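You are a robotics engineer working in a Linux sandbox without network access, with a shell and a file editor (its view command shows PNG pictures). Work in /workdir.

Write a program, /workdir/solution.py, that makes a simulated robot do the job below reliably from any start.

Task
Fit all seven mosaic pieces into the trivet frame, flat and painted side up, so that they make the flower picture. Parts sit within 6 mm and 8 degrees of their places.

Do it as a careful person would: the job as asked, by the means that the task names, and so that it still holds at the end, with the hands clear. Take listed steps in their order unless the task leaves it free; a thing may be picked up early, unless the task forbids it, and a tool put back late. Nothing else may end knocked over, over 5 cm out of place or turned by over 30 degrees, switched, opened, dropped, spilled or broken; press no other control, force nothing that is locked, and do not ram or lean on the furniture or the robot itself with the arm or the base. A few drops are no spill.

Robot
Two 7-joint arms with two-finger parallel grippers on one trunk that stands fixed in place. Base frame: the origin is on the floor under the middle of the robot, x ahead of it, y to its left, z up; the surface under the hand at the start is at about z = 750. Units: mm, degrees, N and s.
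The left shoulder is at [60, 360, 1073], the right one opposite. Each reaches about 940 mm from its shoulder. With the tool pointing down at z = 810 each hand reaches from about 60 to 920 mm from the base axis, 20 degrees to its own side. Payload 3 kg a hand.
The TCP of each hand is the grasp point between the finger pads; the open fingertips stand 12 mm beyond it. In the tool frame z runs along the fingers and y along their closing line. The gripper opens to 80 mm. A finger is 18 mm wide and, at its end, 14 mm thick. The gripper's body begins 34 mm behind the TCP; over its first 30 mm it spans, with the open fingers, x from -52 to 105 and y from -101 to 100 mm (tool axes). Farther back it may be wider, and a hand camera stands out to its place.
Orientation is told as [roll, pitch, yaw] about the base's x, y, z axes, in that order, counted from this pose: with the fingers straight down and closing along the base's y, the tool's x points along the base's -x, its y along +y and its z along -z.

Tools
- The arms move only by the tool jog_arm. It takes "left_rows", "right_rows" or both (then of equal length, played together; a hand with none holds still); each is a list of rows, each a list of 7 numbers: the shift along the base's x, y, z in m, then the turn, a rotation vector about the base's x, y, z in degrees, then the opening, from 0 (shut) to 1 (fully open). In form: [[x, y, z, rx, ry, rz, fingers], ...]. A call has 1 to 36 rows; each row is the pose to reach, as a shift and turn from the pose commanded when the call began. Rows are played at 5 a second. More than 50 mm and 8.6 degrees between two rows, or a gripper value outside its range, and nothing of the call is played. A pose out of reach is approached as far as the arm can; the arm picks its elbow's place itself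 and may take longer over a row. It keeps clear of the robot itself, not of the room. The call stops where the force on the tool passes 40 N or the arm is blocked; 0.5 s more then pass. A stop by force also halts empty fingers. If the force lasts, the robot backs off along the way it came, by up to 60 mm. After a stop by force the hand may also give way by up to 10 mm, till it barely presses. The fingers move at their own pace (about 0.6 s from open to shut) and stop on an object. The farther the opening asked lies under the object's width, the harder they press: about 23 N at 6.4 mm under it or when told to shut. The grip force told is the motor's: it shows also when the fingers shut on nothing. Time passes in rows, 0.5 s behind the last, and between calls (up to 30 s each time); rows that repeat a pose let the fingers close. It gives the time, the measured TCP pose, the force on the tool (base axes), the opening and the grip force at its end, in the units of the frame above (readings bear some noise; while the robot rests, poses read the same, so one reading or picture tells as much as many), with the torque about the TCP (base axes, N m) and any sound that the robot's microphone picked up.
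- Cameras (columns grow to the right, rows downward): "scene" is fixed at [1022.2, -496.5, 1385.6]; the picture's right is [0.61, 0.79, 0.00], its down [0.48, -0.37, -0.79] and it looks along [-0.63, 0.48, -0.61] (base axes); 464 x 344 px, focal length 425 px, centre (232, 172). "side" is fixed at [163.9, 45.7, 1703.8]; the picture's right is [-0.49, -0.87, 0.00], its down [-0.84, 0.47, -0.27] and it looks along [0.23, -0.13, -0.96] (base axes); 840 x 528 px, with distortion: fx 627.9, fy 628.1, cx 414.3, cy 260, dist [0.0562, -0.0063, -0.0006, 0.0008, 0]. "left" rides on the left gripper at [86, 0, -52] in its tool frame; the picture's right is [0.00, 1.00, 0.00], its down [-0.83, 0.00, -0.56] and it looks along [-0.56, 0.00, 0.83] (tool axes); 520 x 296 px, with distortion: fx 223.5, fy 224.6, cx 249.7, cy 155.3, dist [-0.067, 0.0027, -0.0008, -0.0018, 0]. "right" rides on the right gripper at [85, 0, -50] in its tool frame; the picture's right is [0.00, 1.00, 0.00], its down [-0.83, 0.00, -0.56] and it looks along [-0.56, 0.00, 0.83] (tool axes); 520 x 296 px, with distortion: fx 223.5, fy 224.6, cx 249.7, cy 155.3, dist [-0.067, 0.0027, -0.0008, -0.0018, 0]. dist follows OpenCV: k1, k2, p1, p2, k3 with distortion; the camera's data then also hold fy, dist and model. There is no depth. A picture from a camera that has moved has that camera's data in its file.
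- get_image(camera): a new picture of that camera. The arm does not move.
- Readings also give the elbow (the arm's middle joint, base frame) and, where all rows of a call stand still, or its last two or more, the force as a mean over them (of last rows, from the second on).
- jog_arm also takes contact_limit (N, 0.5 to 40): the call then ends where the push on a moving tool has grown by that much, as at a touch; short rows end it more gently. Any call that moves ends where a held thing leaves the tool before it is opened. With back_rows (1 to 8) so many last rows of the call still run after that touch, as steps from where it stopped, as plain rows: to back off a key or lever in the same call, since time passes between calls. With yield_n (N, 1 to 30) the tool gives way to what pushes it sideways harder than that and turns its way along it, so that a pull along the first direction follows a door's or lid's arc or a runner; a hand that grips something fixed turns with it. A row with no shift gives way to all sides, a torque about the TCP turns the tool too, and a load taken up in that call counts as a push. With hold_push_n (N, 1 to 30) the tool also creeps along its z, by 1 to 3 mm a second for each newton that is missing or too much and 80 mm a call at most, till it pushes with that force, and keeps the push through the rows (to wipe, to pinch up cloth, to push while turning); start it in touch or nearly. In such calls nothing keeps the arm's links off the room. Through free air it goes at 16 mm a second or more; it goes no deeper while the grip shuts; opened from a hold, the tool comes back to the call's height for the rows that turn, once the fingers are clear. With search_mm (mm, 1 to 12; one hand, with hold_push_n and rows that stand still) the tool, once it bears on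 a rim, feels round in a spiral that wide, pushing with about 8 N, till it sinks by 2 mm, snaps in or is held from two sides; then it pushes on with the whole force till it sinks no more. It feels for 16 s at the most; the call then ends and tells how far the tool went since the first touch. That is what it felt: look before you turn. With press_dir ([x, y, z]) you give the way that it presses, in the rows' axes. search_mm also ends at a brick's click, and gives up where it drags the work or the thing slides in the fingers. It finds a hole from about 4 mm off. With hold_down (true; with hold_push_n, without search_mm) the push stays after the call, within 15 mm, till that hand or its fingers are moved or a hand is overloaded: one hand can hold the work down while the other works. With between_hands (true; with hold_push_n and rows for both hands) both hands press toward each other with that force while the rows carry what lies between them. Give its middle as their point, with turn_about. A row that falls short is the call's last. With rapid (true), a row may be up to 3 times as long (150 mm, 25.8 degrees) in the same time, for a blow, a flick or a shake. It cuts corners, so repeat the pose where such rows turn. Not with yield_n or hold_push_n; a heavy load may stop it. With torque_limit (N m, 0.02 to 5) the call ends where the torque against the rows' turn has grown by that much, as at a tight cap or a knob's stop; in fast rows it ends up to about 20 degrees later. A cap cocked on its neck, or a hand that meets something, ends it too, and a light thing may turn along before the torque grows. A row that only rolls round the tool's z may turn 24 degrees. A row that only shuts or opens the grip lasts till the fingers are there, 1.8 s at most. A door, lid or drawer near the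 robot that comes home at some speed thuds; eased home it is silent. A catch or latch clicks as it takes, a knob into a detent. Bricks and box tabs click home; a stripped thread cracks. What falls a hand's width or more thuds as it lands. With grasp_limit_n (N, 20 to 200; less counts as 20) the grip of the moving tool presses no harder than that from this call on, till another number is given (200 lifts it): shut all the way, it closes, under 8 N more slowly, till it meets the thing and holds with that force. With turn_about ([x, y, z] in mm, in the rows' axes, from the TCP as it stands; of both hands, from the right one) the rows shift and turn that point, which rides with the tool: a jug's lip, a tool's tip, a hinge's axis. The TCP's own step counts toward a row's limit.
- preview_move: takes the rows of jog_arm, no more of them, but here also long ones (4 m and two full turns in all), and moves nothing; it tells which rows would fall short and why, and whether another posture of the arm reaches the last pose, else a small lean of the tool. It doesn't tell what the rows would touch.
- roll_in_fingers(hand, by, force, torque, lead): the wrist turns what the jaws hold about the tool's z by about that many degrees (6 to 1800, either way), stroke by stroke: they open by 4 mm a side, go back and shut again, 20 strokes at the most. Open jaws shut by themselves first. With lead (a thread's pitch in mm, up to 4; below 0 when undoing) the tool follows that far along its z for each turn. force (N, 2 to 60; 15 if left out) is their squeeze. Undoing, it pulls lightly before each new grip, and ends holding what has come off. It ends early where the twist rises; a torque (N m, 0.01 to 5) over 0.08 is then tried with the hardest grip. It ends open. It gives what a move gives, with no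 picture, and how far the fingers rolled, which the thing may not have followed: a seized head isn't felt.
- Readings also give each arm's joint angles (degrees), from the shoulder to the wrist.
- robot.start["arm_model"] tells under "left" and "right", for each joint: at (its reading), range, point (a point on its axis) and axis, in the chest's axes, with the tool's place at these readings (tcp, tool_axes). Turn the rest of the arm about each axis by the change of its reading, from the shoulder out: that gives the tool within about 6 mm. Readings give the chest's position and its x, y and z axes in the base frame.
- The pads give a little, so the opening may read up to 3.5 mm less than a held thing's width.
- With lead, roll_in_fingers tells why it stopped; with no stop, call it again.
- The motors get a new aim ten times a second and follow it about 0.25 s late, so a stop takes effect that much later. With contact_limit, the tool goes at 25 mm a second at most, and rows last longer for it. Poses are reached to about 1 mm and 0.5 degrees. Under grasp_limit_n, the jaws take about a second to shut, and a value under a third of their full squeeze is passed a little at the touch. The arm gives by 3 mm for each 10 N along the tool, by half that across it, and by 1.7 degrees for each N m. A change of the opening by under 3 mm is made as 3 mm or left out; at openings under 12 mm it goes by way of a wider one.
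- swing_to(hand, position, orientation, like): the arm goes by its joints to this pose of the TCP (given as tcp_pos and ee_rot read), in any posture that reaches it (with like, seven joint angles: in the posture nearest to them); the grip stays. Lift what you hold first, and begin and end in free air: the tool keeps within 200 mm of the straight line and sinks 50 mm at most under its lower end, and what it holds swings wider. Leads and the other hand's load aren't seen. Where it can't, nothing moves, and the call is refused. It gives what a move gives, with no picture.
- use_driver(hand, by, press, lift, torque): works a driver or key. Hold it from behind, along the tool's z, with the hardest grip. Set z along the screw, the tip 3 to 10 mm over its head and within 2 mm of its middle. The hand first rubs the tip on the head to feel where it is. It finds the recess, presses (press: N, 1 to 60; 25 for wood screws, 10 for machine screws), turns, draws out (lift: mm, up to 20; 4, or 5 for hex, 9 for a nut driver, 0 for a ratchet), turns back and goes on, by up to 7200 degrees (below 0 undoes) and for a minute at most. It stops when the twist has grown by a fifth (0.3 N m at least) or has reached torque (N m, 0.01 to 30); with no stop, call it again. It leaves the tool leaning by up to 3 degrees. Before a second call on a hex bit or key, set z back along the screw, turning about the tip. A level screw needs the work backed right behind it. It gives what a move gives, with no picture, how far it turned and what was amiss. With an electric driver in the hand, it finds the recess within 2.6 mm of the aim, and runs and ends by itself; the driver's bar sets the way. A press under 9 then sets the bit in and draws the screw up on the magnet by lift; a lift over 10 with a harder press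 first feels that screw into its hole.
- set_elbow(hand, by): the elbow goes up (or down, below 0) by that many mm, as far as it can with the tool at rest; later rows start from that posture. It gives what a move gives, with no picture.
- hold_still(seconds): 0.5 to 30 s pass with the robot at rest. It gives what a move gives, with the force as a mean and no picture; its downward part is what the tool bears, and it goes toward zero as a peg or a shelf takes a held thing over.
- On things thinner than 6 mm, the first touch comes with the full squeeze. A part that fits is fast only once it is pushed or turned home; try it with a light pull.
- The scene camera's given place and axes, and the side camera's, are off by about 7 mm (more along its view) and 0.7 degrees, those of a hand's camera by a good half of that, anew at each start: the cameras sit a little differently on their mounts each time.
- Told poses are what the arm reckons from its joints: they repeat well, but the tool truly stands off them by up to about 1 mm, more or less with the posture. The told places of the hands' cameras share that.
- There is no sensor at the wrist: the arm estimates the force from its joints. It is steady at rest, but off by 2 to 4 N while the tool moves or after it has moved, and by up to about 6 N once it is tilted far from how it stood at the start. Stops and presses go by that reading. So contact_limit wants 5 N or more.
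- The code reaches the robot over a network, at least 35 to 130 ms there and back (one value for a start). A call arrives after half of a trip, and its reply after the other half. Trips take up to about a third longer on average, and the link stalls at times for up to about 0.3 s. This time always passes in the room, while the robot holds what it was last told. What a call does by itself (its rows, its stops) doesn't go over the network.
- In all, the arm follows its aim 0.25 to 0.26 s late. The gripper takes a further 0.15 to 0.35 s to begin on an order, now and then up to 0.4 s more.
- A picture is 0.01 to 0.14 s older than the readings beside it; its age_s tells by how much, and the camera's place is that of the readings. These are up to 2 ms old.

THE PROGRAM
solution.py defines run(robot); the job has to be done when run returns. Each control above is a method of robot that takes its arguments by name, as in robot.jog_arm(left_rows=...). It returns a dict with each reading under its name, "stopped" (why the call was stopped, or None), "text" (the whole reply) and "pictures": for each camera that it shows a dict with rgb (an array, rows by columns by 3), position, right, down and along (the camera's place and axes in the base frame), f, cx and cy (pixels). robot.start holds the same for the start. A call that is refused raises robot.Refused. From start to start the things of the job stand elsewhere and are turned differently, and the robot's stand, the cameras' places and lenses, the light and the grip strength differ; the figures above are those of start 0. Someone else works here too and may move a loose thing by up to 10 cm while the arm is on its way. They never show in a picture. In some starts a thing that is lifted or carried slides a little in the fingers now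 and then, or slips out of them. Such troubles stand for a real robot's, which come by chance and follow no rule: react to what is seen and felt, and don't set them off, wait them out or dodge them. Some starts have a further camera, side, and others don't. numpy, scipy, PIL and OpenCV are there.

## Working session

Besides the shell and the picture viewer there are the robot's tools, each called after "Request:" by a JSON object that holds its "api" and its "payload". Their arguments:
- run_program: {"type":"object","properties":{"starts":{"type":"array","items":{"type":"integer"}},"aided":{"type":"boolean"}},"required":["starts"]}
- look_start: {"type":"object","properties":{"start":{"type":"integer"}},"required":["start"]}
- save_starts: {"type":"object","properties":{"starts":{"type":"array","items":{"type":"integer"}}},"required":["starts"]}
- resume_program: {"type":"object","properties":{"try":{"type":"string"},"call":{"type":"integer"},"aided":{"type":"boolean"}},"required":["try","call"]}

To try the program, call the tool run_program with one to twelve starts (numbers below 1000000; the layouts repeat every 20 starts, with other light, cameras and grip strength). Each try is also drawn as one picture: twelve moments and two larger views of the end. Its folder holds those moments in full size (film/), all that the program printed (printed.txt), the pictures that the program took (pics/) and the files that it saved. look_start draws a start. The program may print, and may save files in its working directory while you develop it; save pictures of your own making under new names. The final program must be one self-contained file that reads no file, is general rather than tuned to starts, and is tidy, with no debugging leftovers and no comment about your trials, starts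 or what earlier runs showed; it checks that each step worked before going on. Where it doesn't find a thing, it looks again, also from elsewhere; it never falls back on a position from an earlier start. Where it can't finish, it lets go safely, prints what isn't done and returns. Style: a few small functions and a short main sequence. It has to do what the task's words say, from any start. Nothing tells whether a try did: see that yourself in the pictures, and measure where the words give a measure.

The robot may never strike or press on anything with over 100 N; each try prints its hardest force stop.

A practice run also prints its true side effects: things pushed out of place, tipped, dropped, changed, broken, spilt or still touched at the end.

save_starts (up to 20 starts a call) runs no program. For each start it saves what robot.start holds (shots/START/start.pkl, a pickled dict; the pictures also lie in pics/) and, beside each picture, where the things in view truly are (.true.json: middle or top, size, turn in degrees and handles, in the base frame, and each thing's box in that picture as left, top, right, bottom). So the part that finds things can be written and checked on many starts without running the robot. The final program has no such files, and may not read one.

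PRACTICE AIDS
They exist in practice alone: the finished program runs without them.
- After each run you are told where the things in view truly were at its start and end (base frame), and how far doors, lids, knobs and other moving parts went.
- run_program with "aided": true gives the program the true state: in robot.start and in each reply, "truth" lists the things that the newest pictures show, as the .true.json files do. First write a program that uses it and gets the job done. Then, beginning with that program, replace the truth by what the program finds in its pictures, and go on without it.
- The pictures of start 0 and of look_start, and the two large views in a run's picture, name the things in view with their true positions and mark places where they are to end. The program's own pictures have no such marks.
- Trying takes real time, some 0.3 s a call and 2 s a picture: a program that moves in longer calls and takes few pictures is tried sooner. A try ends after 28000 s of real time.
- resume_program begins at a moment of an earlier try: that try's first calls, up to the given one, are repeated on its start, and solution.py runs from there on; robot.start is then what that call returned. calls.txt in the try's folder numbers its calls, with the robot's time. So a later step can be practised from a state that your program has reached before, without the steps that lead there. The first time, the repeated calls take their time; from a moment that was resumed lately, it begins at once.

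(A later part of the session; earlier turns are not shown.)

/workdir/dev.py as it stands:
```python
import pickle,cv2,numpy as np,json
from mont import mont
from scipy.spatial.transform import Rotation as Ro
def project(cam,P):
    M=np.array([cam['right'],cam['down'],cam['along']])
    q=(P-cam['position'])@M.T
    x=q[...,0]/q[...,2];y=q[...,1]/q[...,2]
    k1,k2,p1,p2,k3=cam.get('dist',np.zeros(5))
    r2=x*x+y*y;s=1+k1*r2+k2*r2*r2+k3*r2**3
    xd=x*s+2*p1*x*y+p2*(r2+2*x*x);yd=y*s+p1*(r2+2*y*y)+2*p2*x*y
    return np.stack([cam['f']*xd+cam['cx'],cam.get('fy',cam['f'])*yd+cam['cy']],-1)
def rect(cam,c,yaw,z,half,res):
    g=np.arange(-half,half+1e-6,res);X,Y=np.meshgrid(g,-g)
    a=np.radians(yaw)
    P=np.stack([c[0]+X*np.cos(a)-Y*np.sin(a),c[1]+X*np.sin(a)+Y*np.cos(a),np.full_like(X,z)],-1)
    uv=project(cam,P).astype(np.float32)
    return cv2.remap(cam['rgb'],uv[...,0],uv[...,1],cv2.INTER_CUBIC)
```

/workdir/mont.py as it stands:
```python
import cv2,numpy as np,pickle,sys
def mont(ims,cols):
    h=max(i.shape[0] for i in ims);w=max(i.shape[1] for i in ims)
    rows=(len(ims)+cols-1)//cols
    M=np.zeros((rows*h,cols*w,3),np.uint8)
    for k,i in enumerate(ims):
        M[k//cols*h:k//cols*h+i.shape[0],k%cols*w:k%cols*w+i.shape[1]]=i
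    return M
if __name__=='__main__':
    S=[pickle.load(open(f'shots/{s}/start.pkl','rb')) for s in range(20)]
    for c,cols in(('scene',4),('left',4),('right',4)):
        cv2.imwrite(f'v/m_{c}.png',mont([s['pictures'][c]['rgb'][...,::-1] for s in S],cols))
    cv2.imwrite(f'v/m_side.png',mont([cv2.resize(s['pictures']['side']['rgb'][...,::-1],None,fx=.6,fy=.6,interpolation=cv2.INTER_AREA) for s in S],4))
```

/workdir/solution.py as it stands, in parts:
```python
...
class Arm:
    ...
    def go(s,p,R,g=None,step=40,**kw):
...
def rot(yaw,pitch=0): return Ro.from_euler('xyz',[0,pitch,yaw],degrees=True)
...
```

View /workdir/v/a.png

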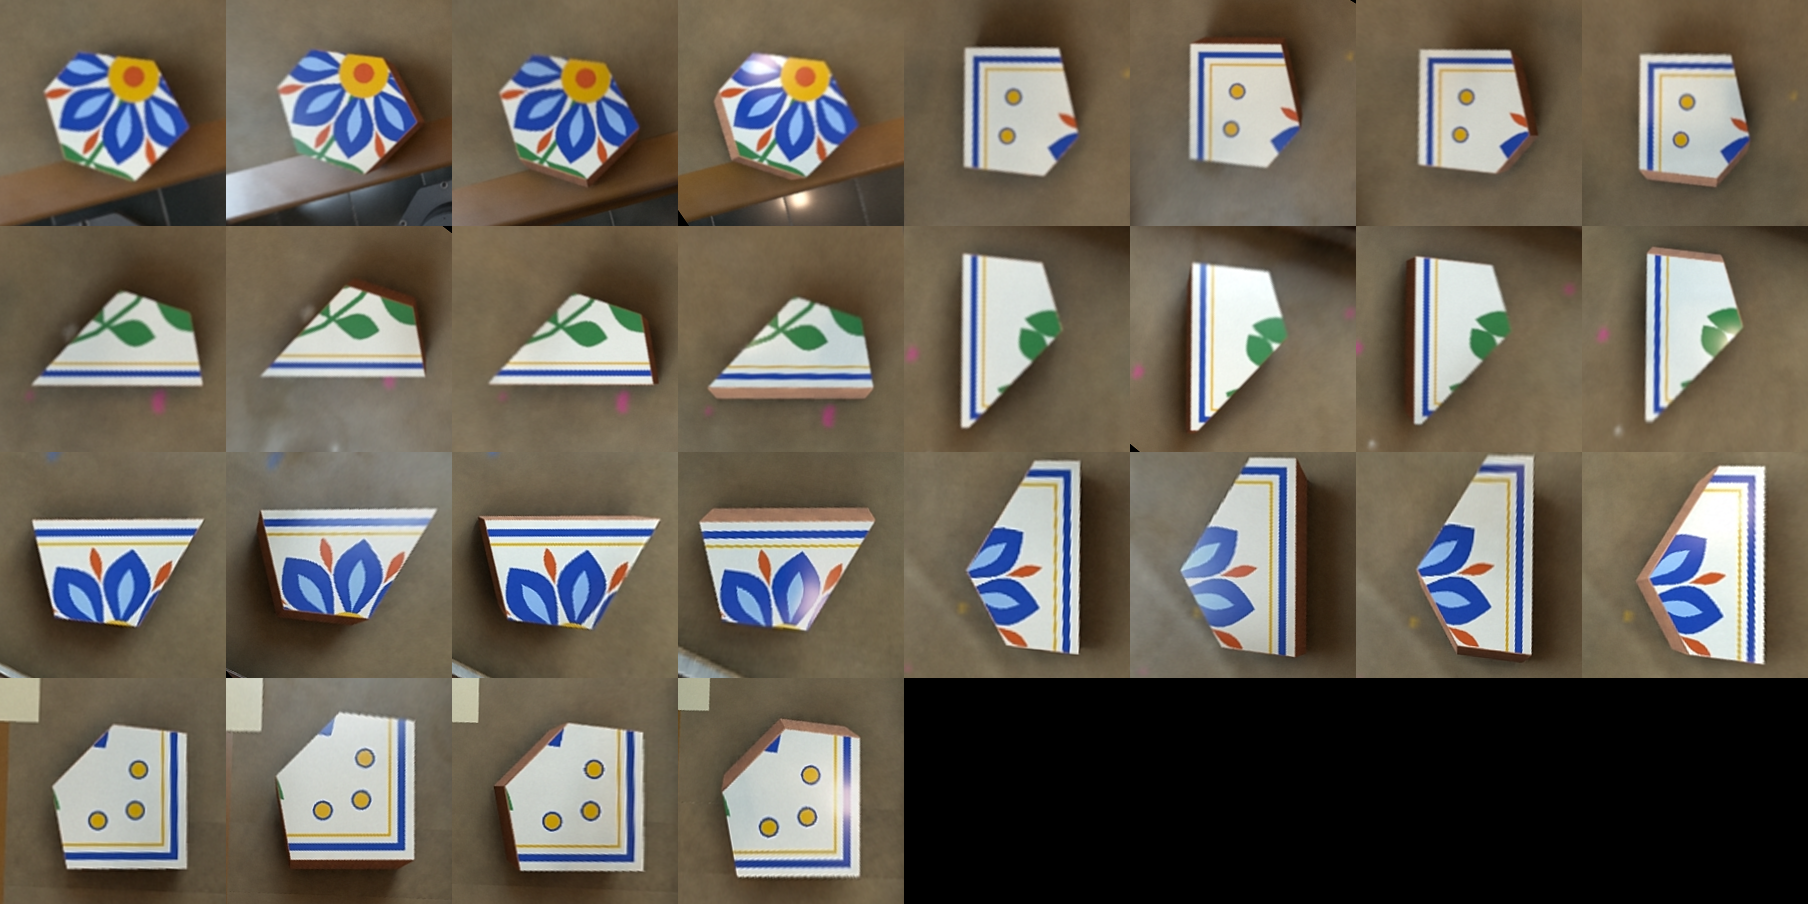

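```bash
cd /workdir; cat > ba0.py <<'E'
from dev import *
from scipy.optimize import least_squares
L=pickle.load(open('runs/003_start0/log.pkl','rb'))
T={tuple(t['centre'][:2]):t for t in json.load(open('shots/0/pics/000_side.true.json'))['things']}
G={}
for h,c,o in L:
    t=T[tuple(c[:2])]
    if 'mosaic' in t['name']: G.setdefault(tuple(c[:2]),[]).append((h,o['pictures'][h]))
res=.3;half=48
def topmask(im):
    f=im.astype(np.float32)
    m=((f.min(2)>150)|(f[...,2]>f[...,0]+30)|(f[...,1]>f[...,0]+20)).astype(np.uint8)
    m=cv2.morphologyEx(m,cv2.MORPH_OPEN,np.ones((3,3)))
    m=cv2.morphologyEx(m,cv2.MORPH_CLOSE,np.ones((5,5)))
    n,lab,st,ce=cv2.connectedComponentsWithStats(m)
    k=1+np.argmax([st[i,4]/(1+np.hypot(*(ce[i]-160))/50) for i in range(1,n)])
    hull=cv2.convexHull(np.argwhere(lab==k)[:,::-1].astype(np.int32))
    M=np.zeros_like(m);cv2.fillConvexPoly(M,hull,1);return M,hull[:,0]
obs=[];pts0=[]
for pi,(c,vs) in enumerate(G.items()):
    t=T[c];R=[rect(p,c,t['yaw'],762,half,res) for h,p in vs]
    M,hull=topmask(R[0]);ce=np.argwhere(M).mean(0)[::-1]
    poly=cv2.approxPolyDP(hull,4,True)[:,0].astype(float);poly=ce+(poly-ce)*.8
    a=np.radians(t['yaw']);Rz=np.array([[np.cos(a),-np.sin(a)],[np.sin(a),np.cos(a)]])
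    tw=lambda q:np.c_[np.c_[q[:,0]*res-half,half-q[:,1]*res]@Rz.T+c,np.full(len(q),762)]
    i0=len(pts0);pts0+=list(tw(poly)[:,:2])
    g=lambda im:cv2.GaussianBlur(im.astype(np.float32).min(2),(0,0),1)
    for k,(h,p) in enumerate(vs):
        W=np.eye(3,dtype=np.float32)
        W[:2,2]=ce-np.argwhere(topmask(R[k])[0]).mean(0)[::-1]
        for s in(15,7,3):
            cc,W=cv2.findTransformECC(g(R[k]),g(R[0]),W,cv2.MOTION_HOMOGRAPHY,(3,100,1e-6),cv2.dilate(M,np.ones((5,5))),s)
        q=cv2.perspectiveTransform(poly[None],np.linalg.inv(W))[0]
        obs.append((h,p,np.arange(i0,i0+len(q)),project(p,tw(q))))
        print(pi,k,round(cc,3),end='; ')
pts0=np.array(pts0)
def corr(p,x):
    M=np.array([p['right'],p['down'],p['along']]);q=dict(p)
    q['position']=p['position']+x[:3]@M
    q['right'],q['down'],q['along']=Ro.from_rotvec(x[3:6],degrees=True).as_matrix()@M
    if len(x)>6: q['f']=p['f']*(1+x[6]);q['fy']=p['fy']*(1+x[6])
    return q
for usef in(1,0):
    def f(x,ret=False):
        C={'left':x[:7]*[1,1,1,1,1,1,usef],'right':x[7:14]*[1,1,1,1,1,1,usef]};P=x[14:14+pts0.size].reshape(-1,2);V=x[14+pts0.size:].reshape(-1,6)
        r=[];cams=[]
        for (h,p,idx,uv),v in zip(obs,V):
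            q=corr(corr(p,C[h]),v);cams.append(q)
            r.append((project(q,np.c_[P[idx],np.full(len(idx),762)])-uv).ravel()/.2)
        if ret: return np.concatenate(r)*.2,cams
        return np.concatenate(r+[(V/[.3,.3,.3,.1,.1,.1]).ravel(),x[:14]/50])
    s=least_squares(f,np.r_[np.zeros(14),pts0.ravel(),np.zeros(6*len(obs))],loss='soft_l1')
    r,cams=f(s.x,True)
    print('\nleft',s.x[:7].round(3),'right',s.x[7:14].round(3),'rms',r.std(),s.cost)
    print(s.x[14+pts0.size:].reshape(-1,6).std(0))
pickle.dump((list(G),cams,s.x[:14]),open('ba0.pkl','wb'))
ims=[rect(q,c,T[c]['yaw'],762,45,.4)[...,::-1] for i,c in enumerate(G) for q in cams[4*i:4*i+4]]
cv2.imwrite('v/a.png',mont(ims,8))
E
python3 ba0.py
```

```text
0 0 1.0; Traceback (most recent call last):
  File "/workdir/ba0.py", line 32, in <module>
    cc,W=cv2.findTransformECC(g(R[k]),g(R[0]),W,cv2.MOTION_HOMOGRAPHY,(3,100,1e-6),cv2.dilate(M,np.ones((5,5))),s)
         ~~~~~~~~~~~~~~~~~~~~^^^^^^^^^^^^^^^^^^^^^^^^^^^^^^^^^^^^^^^^^^^^^^^^^^^^^^^^^^^^^^^^^^^^^^^^^^^^^^^^^^^^^
cv2.error: OpenCV(4.12.0) /io/opencv/modules/video/src/ecc.cpp:589: error: (-7:Iterations do not converge) The algorithm stopped before its convergence. The correlation is going to be minimized. Images may be uncorrelated or non-overlapped in function 'findTransformECC'
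```

```bash
cd /workdir; python3 - <<'E'
s=open('ba0.py').read()
old=s[s.index("        W=np.eye(3,dtype"):s.index("        q=cv2.perspective")]
new='''        best=None
        for sc in np.arange(.88,1.12,.02):
            A=cv2.getRotationMatrix2D(tuple(ce),0,sc)
            Mk=cv2.warpAffine(cv2.dilate(M,np.ones((7,7))),A,M.shape);Tk=cv2.warpAffine(g(R[0]),A,M.shape)
            cc=cv2.matchTemplate(cv2.copyMakeBorder(g(R[k]),40,40,40,40,cv2.BORDER_REPLICATE),Tk,cv2.TM_CCOEFF_NORMED,mask=Mk)
            _,mx,_,loc=cv2.minMaxLoc(cc)
            if best is None or mx>best[0]: A[:,2]+=np.array(loc)-40;best=(mx,A)
        W=np.linalg.inv(np.r_[best[1],[[0,0,1]]]).astype(np.float32)
        for s in(5,3):
            cc,W=cv2.findTransformECC(g(R[k]),g(R[0]),W,cv2.MOTION_HOMOGRAPHY,(3,100,1e-6),cv2.erode(M,np.ones((3,3))) if s==3 else cv2.dilate(M,np.ones((3,3))),s)
'''
open('ba0.py','w').write(s.replace(old,new))
E
python3 ba0.py
```

```text
0 0 1.0; 0 1 0.986; 0 2 0.996; 0 3 0.881; 1 0 1.0; 1 1 0.993; 1 2 0.994; 1 3 0.974; 2 0 1.0; 2 1 0.989; 2 2 0.996; 2 3 0.978; 3 0 1.0; 3 1 0.991; 3 2 0.995; 3 3 0.963; 4 0 1.0; 4 1 0.955; 4 2 0.996; 4 3 0.904; 5 0 1.0; 5 1 0.952; 5 2 0.989; 5 3 0.952; 6 0 1.0; 6 1 0.977; 6 2 0.989; 6 3 0.903; 
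left [ 0.683 -2.774  2.405 -0.078 -0.262 -0.376 -0.012] right [ 3.6200e-01  1.6770e+00 -1.4558e+01  2.4400e-01  1.6300e-01 -6.0200e-01
 -1.0000e-02] rms 0.19930637195012782 77.92887679466958
[0.08262574 0.14243907 0.185227   0.02539704 0.0261166  0.03504856]

left [ 0.699 -2.819  2.579 -0.025 -0.245 -0.383  0.   ] right [  0.362   1.645 -14.393   0.254   0.165  -0.606  -0.   ] rms 0.19994018842822123 78.69405743070061
[0.08167952 0.13651388 0.18340488 0.02385802 0.02549109 0.0362581 ]
```

```bash
cd /workdir; cat > tex0.py <<'E'
from dev import *
C,cams,x=pickle.load(open('ba0.pkl','rb'))
T={tuple(t['centre'][:2]):t for t in json.load(open('shots/0/pics/000_side.true.json'))['things']}
ims=[]
for i,c in enumerate(C):
    R=np.array([rect(q,c,T[c]['yaw'],762,45,.18) for q in cams[4*i:4*i+4]]).astype(float)
    im=np.ascontiguousarray(np.sort(R,0)[:3].mean(0).astype(np.uint8)[...,::-1])
    for k in range(-40,41,10):
        p=int(round((k+45)/.18));im[p,::4]=0;im[::4,p]=0
    ims.append(im)
L=pickle.load(open('runs/003_start0/log.pkl','rb'))
def corr(p,x):
    M=np.array([p['right'],p['down'],p['along']]);q=dict(p)
    q['position']=p['position']+x[:3]@M
    q['right'],q['down'],q['along']=Ro.from_rotvec(x[3:6],degrees=True).as_matrix()@M
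    return q
cv2.imwrite('v/a.png',mont(ims,4))
F=[rect(corr(o['pictures'][h],x[:6] if h=='left' else x[7:13]),c,-88,762,100,.4)[...,::-1] for h,c,o in L if c[0]==592]
cv2.imwrite('v/b.png',mont(F,4))
E
python3 tex0.py
```

```text
(no output)
```

View /workdir/v/a.png

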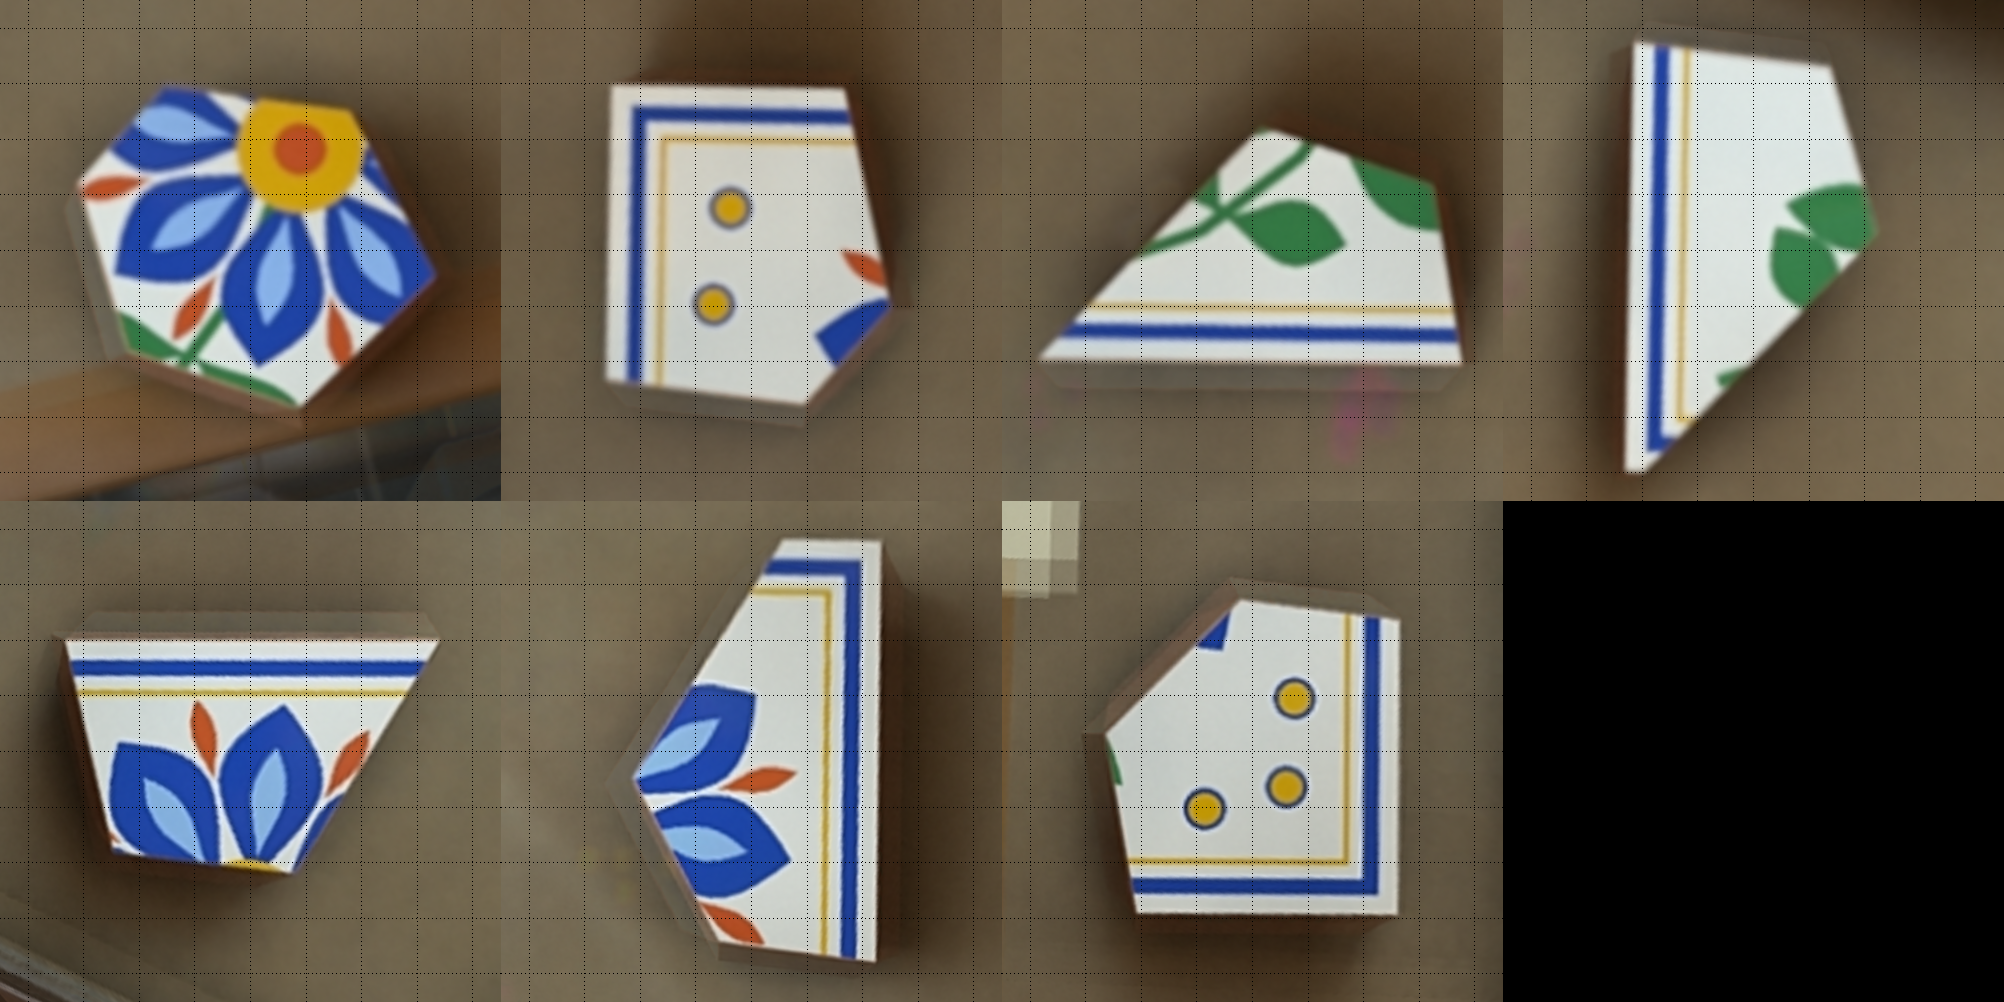

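View /workdir/v/b.png

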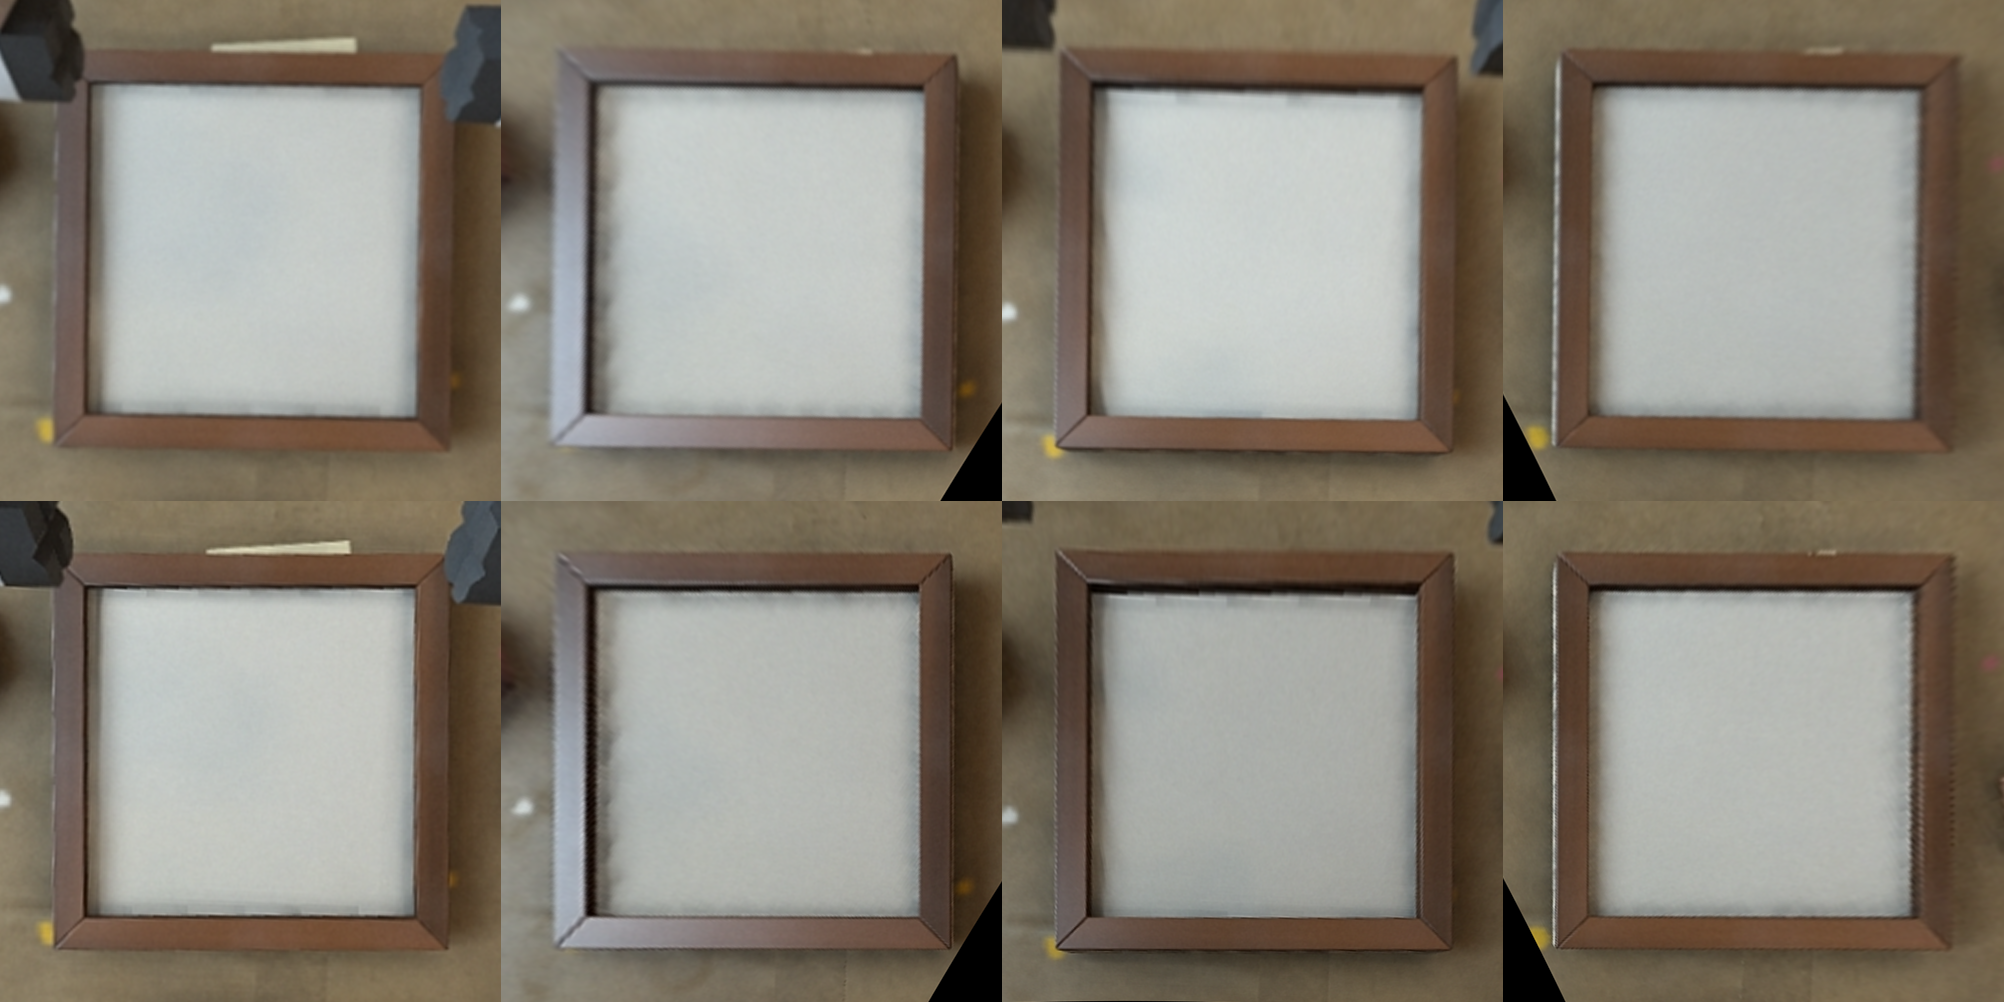

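```bash
cd /workdir; python3 - <<'E'
s=open('solution.py').read()
open('explib.py','w').write(s[:s.index('def run')])
E
cat explib.py > solution.py; cat >> solution.py <<'E'
def run(robot):
    A={h:Arm(robot,h) for h in('left','right')}
    a=A['right'];log=[]
    def pr(tag,o,h='right'): print(tag,o['clock'],o[h+'_tcp_pos'],o[h+'_ee_rot'],'F',o[h+'_contact_force'],o.get(h+'_mean force'),'w',o[h+'_width'],o[h+'_gripper_force'],o['stopped'],o[h+'_joint angles'])
    def sync(o): a.p=np.array(o['right_tcp_pos'])
    def pic(tag): log.append((tag,robot.get_image(camera='right'),a.p.copy()))
    u=np.array([759,275])/np.hypot(759,275)
    o=a.go([*(np.array([60,-360])+u*700),820],rot(0));print(o['text'])
    for r in(770,780,790,795,800,805,810,820):
        p=np.r_[np.array([60,-360])+u*r,790]
        o=robot.preview_move(right_rows=[[*((p-a.p)/1000),0,0,0,1]]);print(r,o['text'], list(o))
    for r in(750,770,780,790,795,800):
        p=np.r_[np.array([60,-360])+u*r,790]
        pr((r,p.round(1)),a.go(p,rot(0)))
    c=np.array([819,-85.]);
    # floor height
    a.go([790,-95,790],rot(0),0)
    o=a.go([790,-95,755],rot(0),0,step=3,contact_limit=6);pr('floor',o);print(o['text']);sync(o)
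    pr('h',robot.hold_still(seconds=.5))
    a.go([790,-95,800],rot(0),0)
    a.go([720,-170,800],rot(0),0)
    a.go([720,-170,775],rot(0),0)
    o=a.go([720,-170,750],rot(0),0,step=3,contact_limit=6);pr('table',o);sync(o)
    pr('h',robot.hold_still(seconds=.5))
    a.go([720,-170,800],rot(0),0)
    # piece grasp
    a.go([666,-215,800],rot(0),1);pic('above')
    pr('down',a.go([666,-215,770],rot(0),1));pic('down')
    pr('shut',a.go([666,-215,770],rot(0),0));pr('h',robot.hold_still(seconds=.5));pic('shut')
    pr('up',a.go([666,-215,800],rot(0),0));pic('up')
    pr('turn',a.go([666,-215,800],rot(90),0));pic('turn')
    pr('dn',a.go([666,-215,774],rot(90),0));pic('dn')
    pr('open',a.go([666,-215,774],rot(90),.8));pic('open')
    a.go([666,-215,810],rot(90),.8)
    # frame drag
    n=np.array([np.cos(np.radians(16)),np.sin(np.radians(16))]);g=c-72.5*n
    a.go([*g,800],rot(106),.4);pic('fr')
    pr('dn',a.go([*g,770],rot(106),.4))
    pr('shut',a.go([*g,770],rot(106),0));pic('frshut')
    pr('drag',a.go([*(g+[-20,60]),770],rot(106),0,step=10))
    pr('open',a.go([*(g+[-20,60]),770],rot(106),.4))
    a.go([*(g+[-20,60]),850],rot(106),.4);pic('end')
    pickle.dump(log,open('log.pkl','wb'))
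E
```

```text
(no output)
```

Request:
{"api": "run_program", "payload": {"starts": [9], "aided": true}}

```text
start 9: the program ran to its end; ended at 48 s after 49 calls; force stops 0; side effects: none; picture: runs/004_start9/film.png
truly, at the start (base frame, mm): trivet frame middle [819.0, -85.0, 756.0], turned 106.0 degrees; mosaic piece middle [670.0, -340.0, 756.0], turned 113.0 degrees; mosaic piece middle [666.0, -215.0, 756.0], turned 0.0 degrees; mosaic piece middle [684.0, 186.0, 756.0], turned -7.0 degrees; mosaic piece middle [617.0, 92.0, 756.0], turned 168.0 degrees; mosaic piece middle [693.0, 79.0, 756.0], turned 171.0 degrees; mosaic piece middle [775.0, -309.0, 756.0], turned 89.0 degrees; mosaic piece middle [646.0, -94.0, 756.0], turned -140.0 degrees
truly, at the end (base frame, mm): trivet frame middle [798.0, -25.0, 756.0], turned 106.0 degrees; mosaic piece middle [670.0, -340.0, 756.0], turned 113.0 degrees; mosaic piece middle [665.0, -215.0, 756.0], turned 90.0 degrees; mosaic piece middle [684.0, 186.0, 756.0], turned -7.0 degrees; mosaic piece middle [617.0, 92.0, 756.0], turned 168.0 degrees; mosaic piece middle [693.0, 79.0, 756.0], turned 171.0 degrees; mosaic piece middle [775.0, -309.0, 756.0], turned 89.0 degrees; mosaic piece middle [646.0, -94.0, 756.0], turned -140.0 degrees; new tea light middle [930.0, 60.0, 761.0], turned -90.0 degrees; new tea light middle [942.0, 115.0, 761.0], turned -90.0 degrees; amber candle holder middle [1000.0, 0.0, 767.0], turned -90.0 degrees; candle snuffer middle [1048.0, 161.0, 759.0], turned -90.0 degrees; water bottle middle [1105.0, -290.0, 862.0], turned -50.0 degrees
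truly, parts that move: pink booklet cover turns from 0 (shut) to 178 (open) degrees: -0 at the start, -0 to -0 on the way, -0 at the end
0.0]
chest position: [0.1, -0.1, 1072.9]
chest axes: [[1.0, 0.0, 0.0], [0.0, 1.0, 0.0], [0.0, 0.0, 1.0]]
stopped in row 9 (right hand): the force on the tool changed by as much as was asked; the commanded pose now lies on the row's line, as far along as the tool got
h 15.2 [790.1, -95.2, 770.9] [0.2, 0.0, 0.0] F [-0.7, 0.2, -0.9] [-0.83, 0.18, -0.91] w 0.0 23.5 None [15.6, 67.1, 7.4, 56.8, -8.0, 56.5, 23.0]
table 21.0 [720.2, -169.8, 762.8] [0.1, 0.0, 0.0] F [-1.5, -0.9, -0.6] None w 0.0 23.3 stopped in row 7 (right hand): the force on the tool changed by as much as was asked; the commanded pose now lies on the row's line, as far along as the tool got [9.9, 49.6, 6.9, 91.7, -8.2, 39.2, 20.7]
h 22.1 [720.3, -169.8, 762.8] [0.2, 0.0, 0.0] F [-1.6, -0.8, -0.4] [-1.67, -0.84, -0.38] w 0.0 23.4 None [9.9, 49.6, 7.0, 91.7, -8.1, 39.2, 20.7]
down 25.9 [665.8, -215.2, 769.8] [0.3, 0.0, 0.0] F [-0.7, 0.2, -1.1] [-0.55, 0.11, -1.58] w 79.9 0.1 None [6.6, 40.1, 6.7, 109.0, -7.9, 31.3, 18.4]
shut 28.1 [665.7, -215.2, 769.8] [0.3, 0.0, 0.0] F [-0.8, 0.1, -1.1] [-0.76, 0.21, -1.0] w 54.7 29.8 None [6.6, 40.1, 6.8, 109.0, -7.8, 31.3, 18.4]
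h 29.1 [665.7, -215.1, 769.8] [0.3, 0.0, 0.0] F [-0.7, 0.3, -1.1] [-0.77, 0.15, -1.01] w 54.7 30.1 None [6.6, 40.1, 6.8, 109.0, -7.8, 31.3, 18.4]
up 30.4 [665.6, -215.3, 800.0] [0.3, 0.0, 0.1] F [0.1, -1.1, -2.5] [-0.22, -1.27, -2.39] w 54.7 30.6 None [6.2, 36.3, 7.3, 110.2, -7.2, 33.9, 18.0]
turn 33.8 [665.5, -215.2, 799.8] [0.0, 0.1, 89.8] F [-2.6, -2.1, 0.0] [-2.5, -2.04, -0.49] w 54.7 30.4 None [-9.6, 39.2, 23.5, 109.2, -25.1, 36.7, -60.2]
dn 35.0 [665.5, -215.3, 773.8] [0.0, 0.1, 89.8] F [-0.4, -2.1, 0.1] [-0.29, -2.01, -0.21] w 54.7 29.8 None [-8.4, 42.3, 21.9, 108.2, -26.5, 34.5, -59.3]
open 36.4 [665.5, -215.3, 773.8] [0.0, 0.1, 90.3] F [-0.7, -1.9, 0.7] [-0.66, -1.98, 0.58] w 63.9 0.0 None [-8.5, 42.3, 22.0, 108.2, -26.6, 34.6, -59.7]
dn 40.7 [749.5, -105.3, 770.8] [-0.1, -0.1, 105.9] F [0.5, -0.9, 0.4] [0.32, -0.87, 0.04] w 32.0 0.0 None [2.5, 60.1, 24.3, 75.2, -27.5, 50.4, -72.3]
shut 42.4 [749.0, -104.8, 771.0] [-0.1, -0.1, 105.8] F [1.3, -0.7, 1.0] [1.09, -1.16, 1.0] w 12.6 30.1 None [2.5, 60.0, 24.3, 75.4, -27.5, 50.3, -72.1]
drag 44.8 [728.8, -45.4, 771.1] [0.0, -0.1, 105.8] F [1.7, -2.2, 2.5] [1.46, -2.59, 2.41] w 12.6 30.0 None [7.7, 60.8, 24.4, 73.7, -27.5, 51.1, -67.5]
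open 46.4 [728.8, -44.6, 770.6] [-0.1, -0.1, 106.0] F [1.0, -1.5, 1.9] [0.9, -2.08, 2.07] w 31.6 0.4 None [7.8, 60.9, 24.4, 73.7, -27.6, 51.1, -67.6]
```

```bash
cd /workdir; grep -v "^left\|^chest" runs/004_start9/printed.txt | cut -c1-420 | head -48; python3 - <<'E'
import pickle,cv2
from mont import mont
L=pickle.load(open('runs/004_start9/log.pkl','rb'))
ims=[o['pictures']['right']['rgb'][...,::-1] for t,o,p in L]
cv2.imwrite('v/a.png',mont(ims,4))
E
```

```text
clock: 3.0
right_tcp_pos: [717.7, -121.5, 819.9]
right_ee_rot: [0.0, 0.0, 0.0]
right_contact_force: [1.1, -2.0, 1.5]
right_mean force: [1.44, -1.36, 1.19]
right_wrist_torque: [0.14, 0.14, -0.11]
right_width: 79.9
right_gripper_force: 0.0
right_joint angles: [12.7, 45.1, 8.6, 90.0, -8.5, 45.4, 24.7]
right_elbow: [332.0, -286.0, 1237.8]
right joints allow a turn about the tool's z of: [110.0, -260.0]
770 every row is in reach ['stopped', 'text', 'every row is in reach', 'truth', 'pictures']
780 every row is in reach ['stopped', 'text', 'every row is in reach', 'truth', 'pictures']
790 every row is in reach ['stopped', 'text', 'every row is in reach', 'truth', 'pictures']
795 every row is in reach ['stopped', 'text', 'every row is in reach', 'truth', 'pictures']
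800 every row is in reach ['stopped', 'text', 'every row is in reach', 'truth', 'pictures']
805 every row is in reach ['stopped', 'text', 'every row is in reach', 'truth', 'pictures']
810 right hand would fall short: row 1 (row 1: the arm is stretched; short by 7.0 mm and 0.0 degrees; no clear posture reaches the last pose from here; it does with the tool turned by [21.0, -21.0, 0.0] degrees about the base axes) ['stopped', 'text', 'right hand would fall short', 'truth', 'pictures']
820 right hand would fall short: row 1 (row 1: the arm is stretched; short by 17.0 mm and 0.0 degrees; no clear posture reaches the last pose from here; it does with the tool turned by [21.0, -21.0, 0.0] degrees about the base axes) ['stopped', 'text', 'right hand would fall short', 'truth', 'pictures']
(750, array([ 765.1, -104.5,  790. ])) 4.8 [764.5, -104.5, 790.0] [0.0, 0.0, 0.0] F [1.4, -1.7, -1.3] [1.76, -1.33, -1.29] w 79.9 0.1 None [14.4, 57.7, 7.8, 71.4, -8.5, 51.4, 23.9]
(770, array([783.9, -97.7, 790. ])) 5.9 [784.0, -97.9, 790.3] [0.0, 0.0, 0.0] F [-1.0, -0.7, -0.6] [-0.36, -0.5, -0.65] w 79.9 0.0 None [15.1, 62.8, 7.7, 61.8, -8.3, 55.8, 23.3]
(780, array([793.3, -94.3, 790. ])) 7.1 [793.3, -94.0, 790.0] [0.0, 0.0, 0.0] F [-1.9, -0.7, -1.0] [-1.97, -0.73, -0.79] w 79.9 0.0 None [15.6, 65.9, 7.6, 56.0, -8.1, 58.5, 23.0]
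(790, array([802.8, -90.9, 790. ])) 8.3 [802.9, -91.1, 790.2] [0.0, 0.0, 0.0] F [-0.2, 0.7, -1.6] [-0.32, 0.47, -1.41] w 79.9 0.0 None [16.1, 69.6, 7.5, 49.0, -8.0, 61.8, 22.6]
(795, array([807.5, -89.2, 790. ])) 9.4 [807.5, -89.5, 790.0] [0.0, 0.0, 0.0] F [-1.6, 1.0, -1.5] [-1.31, 1.16, -1.32] w 79.9 0.0 None [16.5, 72.1, 7.5, 44.3, -7.9, 63.9, 22.3]
(800, array([812.2, -87.5, 790. ])) 10.6 [812.0, -87.7, 790.0] [0.0, 0.0, 0.0] F [-2.3, 0.6, -1.3] [-2.15, 0.58, -1.17] w 79.9 0.0 None [17.0, 75.2, 7.4, 38.6, -7.8, 66.5, 22.0]
floor 14.2 [790.0, -95.1, 770.9] [0.1, 0.0, 0.0] F [-0.9, 0.0, -1.0] None w 0.0 23.5 stopped in row 9 (right hand): the force on the tool changed by as much as was asked; the commanded pose now lies on the row's line, as far along as the tool got [15.7, 67.0, 7.4, 56.8, -8.0, 56.5, 23.0]
clock: 14.2
right_tcp_pos: [790.0, -95.1, 770.9]
right_ee_rot: [0.1, 0.0, 0.0]
right_contact_force: [-0.9, 0.0, -1.0]
right_wrist_torque: [-0.03, -0.1, 0.06]
right_width: 0.0
right_gripper_force: 23.5
right_joint angles: [15.7, 67.0, 7.4, 56.8, -8.0, 56.5, 23.0]
right_elbow: [368.0, -263.2, 1120.9]
right joints allow a turn about the tool's z of: [110.0, -240.0]
stopped in row 9 (right hand): the force on the tool changed by as much as was asked; the commanded pose now lies on the row's line, as far along as the tool got
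h 15.2 [790.1, -95.2, 770.9] [0.2, 0.0, 0.0] F [-0.7, 0.2, -0.9] [-0.83, 0.18, -0.91] w 0.0 23.5 None [15.6, 67.1, 7.4, 56.8, -8.0, 56.5, 23.0]
table 21.0 [720.2, -169.8, 762.8] [0.1, 0.0, 0.0] F [-1.5, -0.9, -0.6] None w 0.0 23.3 stopped in row 7 (right hand): the force on the tool changed by as much as was asked; the commanded pose now lies on the row's line, as far along as the tool got [9.9, 49.6, 6.9, 91.7, -8.2, 39.2, 20.7]
h 22.1 [720.3, -169.8, 762.8] [0.2, 0.0, 0.0] F [-1.6, -0.8, -0.4] [-1.67, -0.84, -0.38] w 0.0 23.4 None [9.9, 49.6, 7.0, 91.7, -8.1, 39.2, 20.7]
down 25.9 [665.8, -215.2, 769.8] [0.3, 0.0, 0.0] F [-0.7, 0.2, -1.1] [-0.55, 0.11, -1.58] w 79.9 0.1 None [6.6, 40.1, 6.7, 109.0, -7.9, 31.3, 18.4]
shut 28.1 [665.7, -215.2, 769.8] [0.3, 0.0, 0.0] F [-0.8, 0.1, -1.1] [-0.76, 0.21, -1.0] w 54.7 29.8 None [6.6, 40.1, 6.8, 109.0, -7.8, 31.3, 18.4]
h 29.1 [665.7, -215.1, 769.8] [0.3, 0.0, 0.0] F [-0.7, 0.3, -1.1] [-0.77, 0.15, -1.01] w 54.7 30.1 None [6.6, 40.1, 6.8, 109.0, -7.8, 31.3, 18.4]
up 30.4 [665.6, -215.3, 800.0] [0.3, 0.0, 0.1] F [0.1, -1.1, -2.5] [-0.22, -1.27, -2.39] w 54.7 30.6 None [6.2, 36.3, 7.3, 110.2, -7.2, 33.9, 18.0]
turn 33.8 [665.5, -215.2, 799.8] [0.0, 0.1, 89.8] F [-2.6, -2.1, 0.0] [-2.5, -2.04, -0.49] w 54.7 30.4 None [-9.6, 39.2, 23.5, 109.2, -25.1, 36.7, -60.2]
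dn 35.0 [665.5, -215.3, 773.8] [0.0, 0.1, 89.8] F [-0.4, -2.1, 0.1] [-0.29, -2.01, -0.21] w 54.7 29.8 None [-8.4, 42.3, 21.9, 108.2, -26.5, 34.5, -59.3]
open 36.4 [665.5, -215.3, 773.8] [0.0, 0.1, 90.3] F [-0.7, -1.9, 0.7] [-0.66, -1.98, 0.58] w 63.9 0.0 None [-8.5, 42.3, 22.0, 108.2, -26.6, 34.6, -59.7]
dn 40.7 [749.5, -105.3, 770.8] [-0.1, -0.1, 105.9] F [0.5, -0.9, 0.4] [0.32, -0.87, 0.04] w 32.0 0.0 None [2.5, 60.1, 24.3, 75.2, -27.5, 50.4, -72.3]
```

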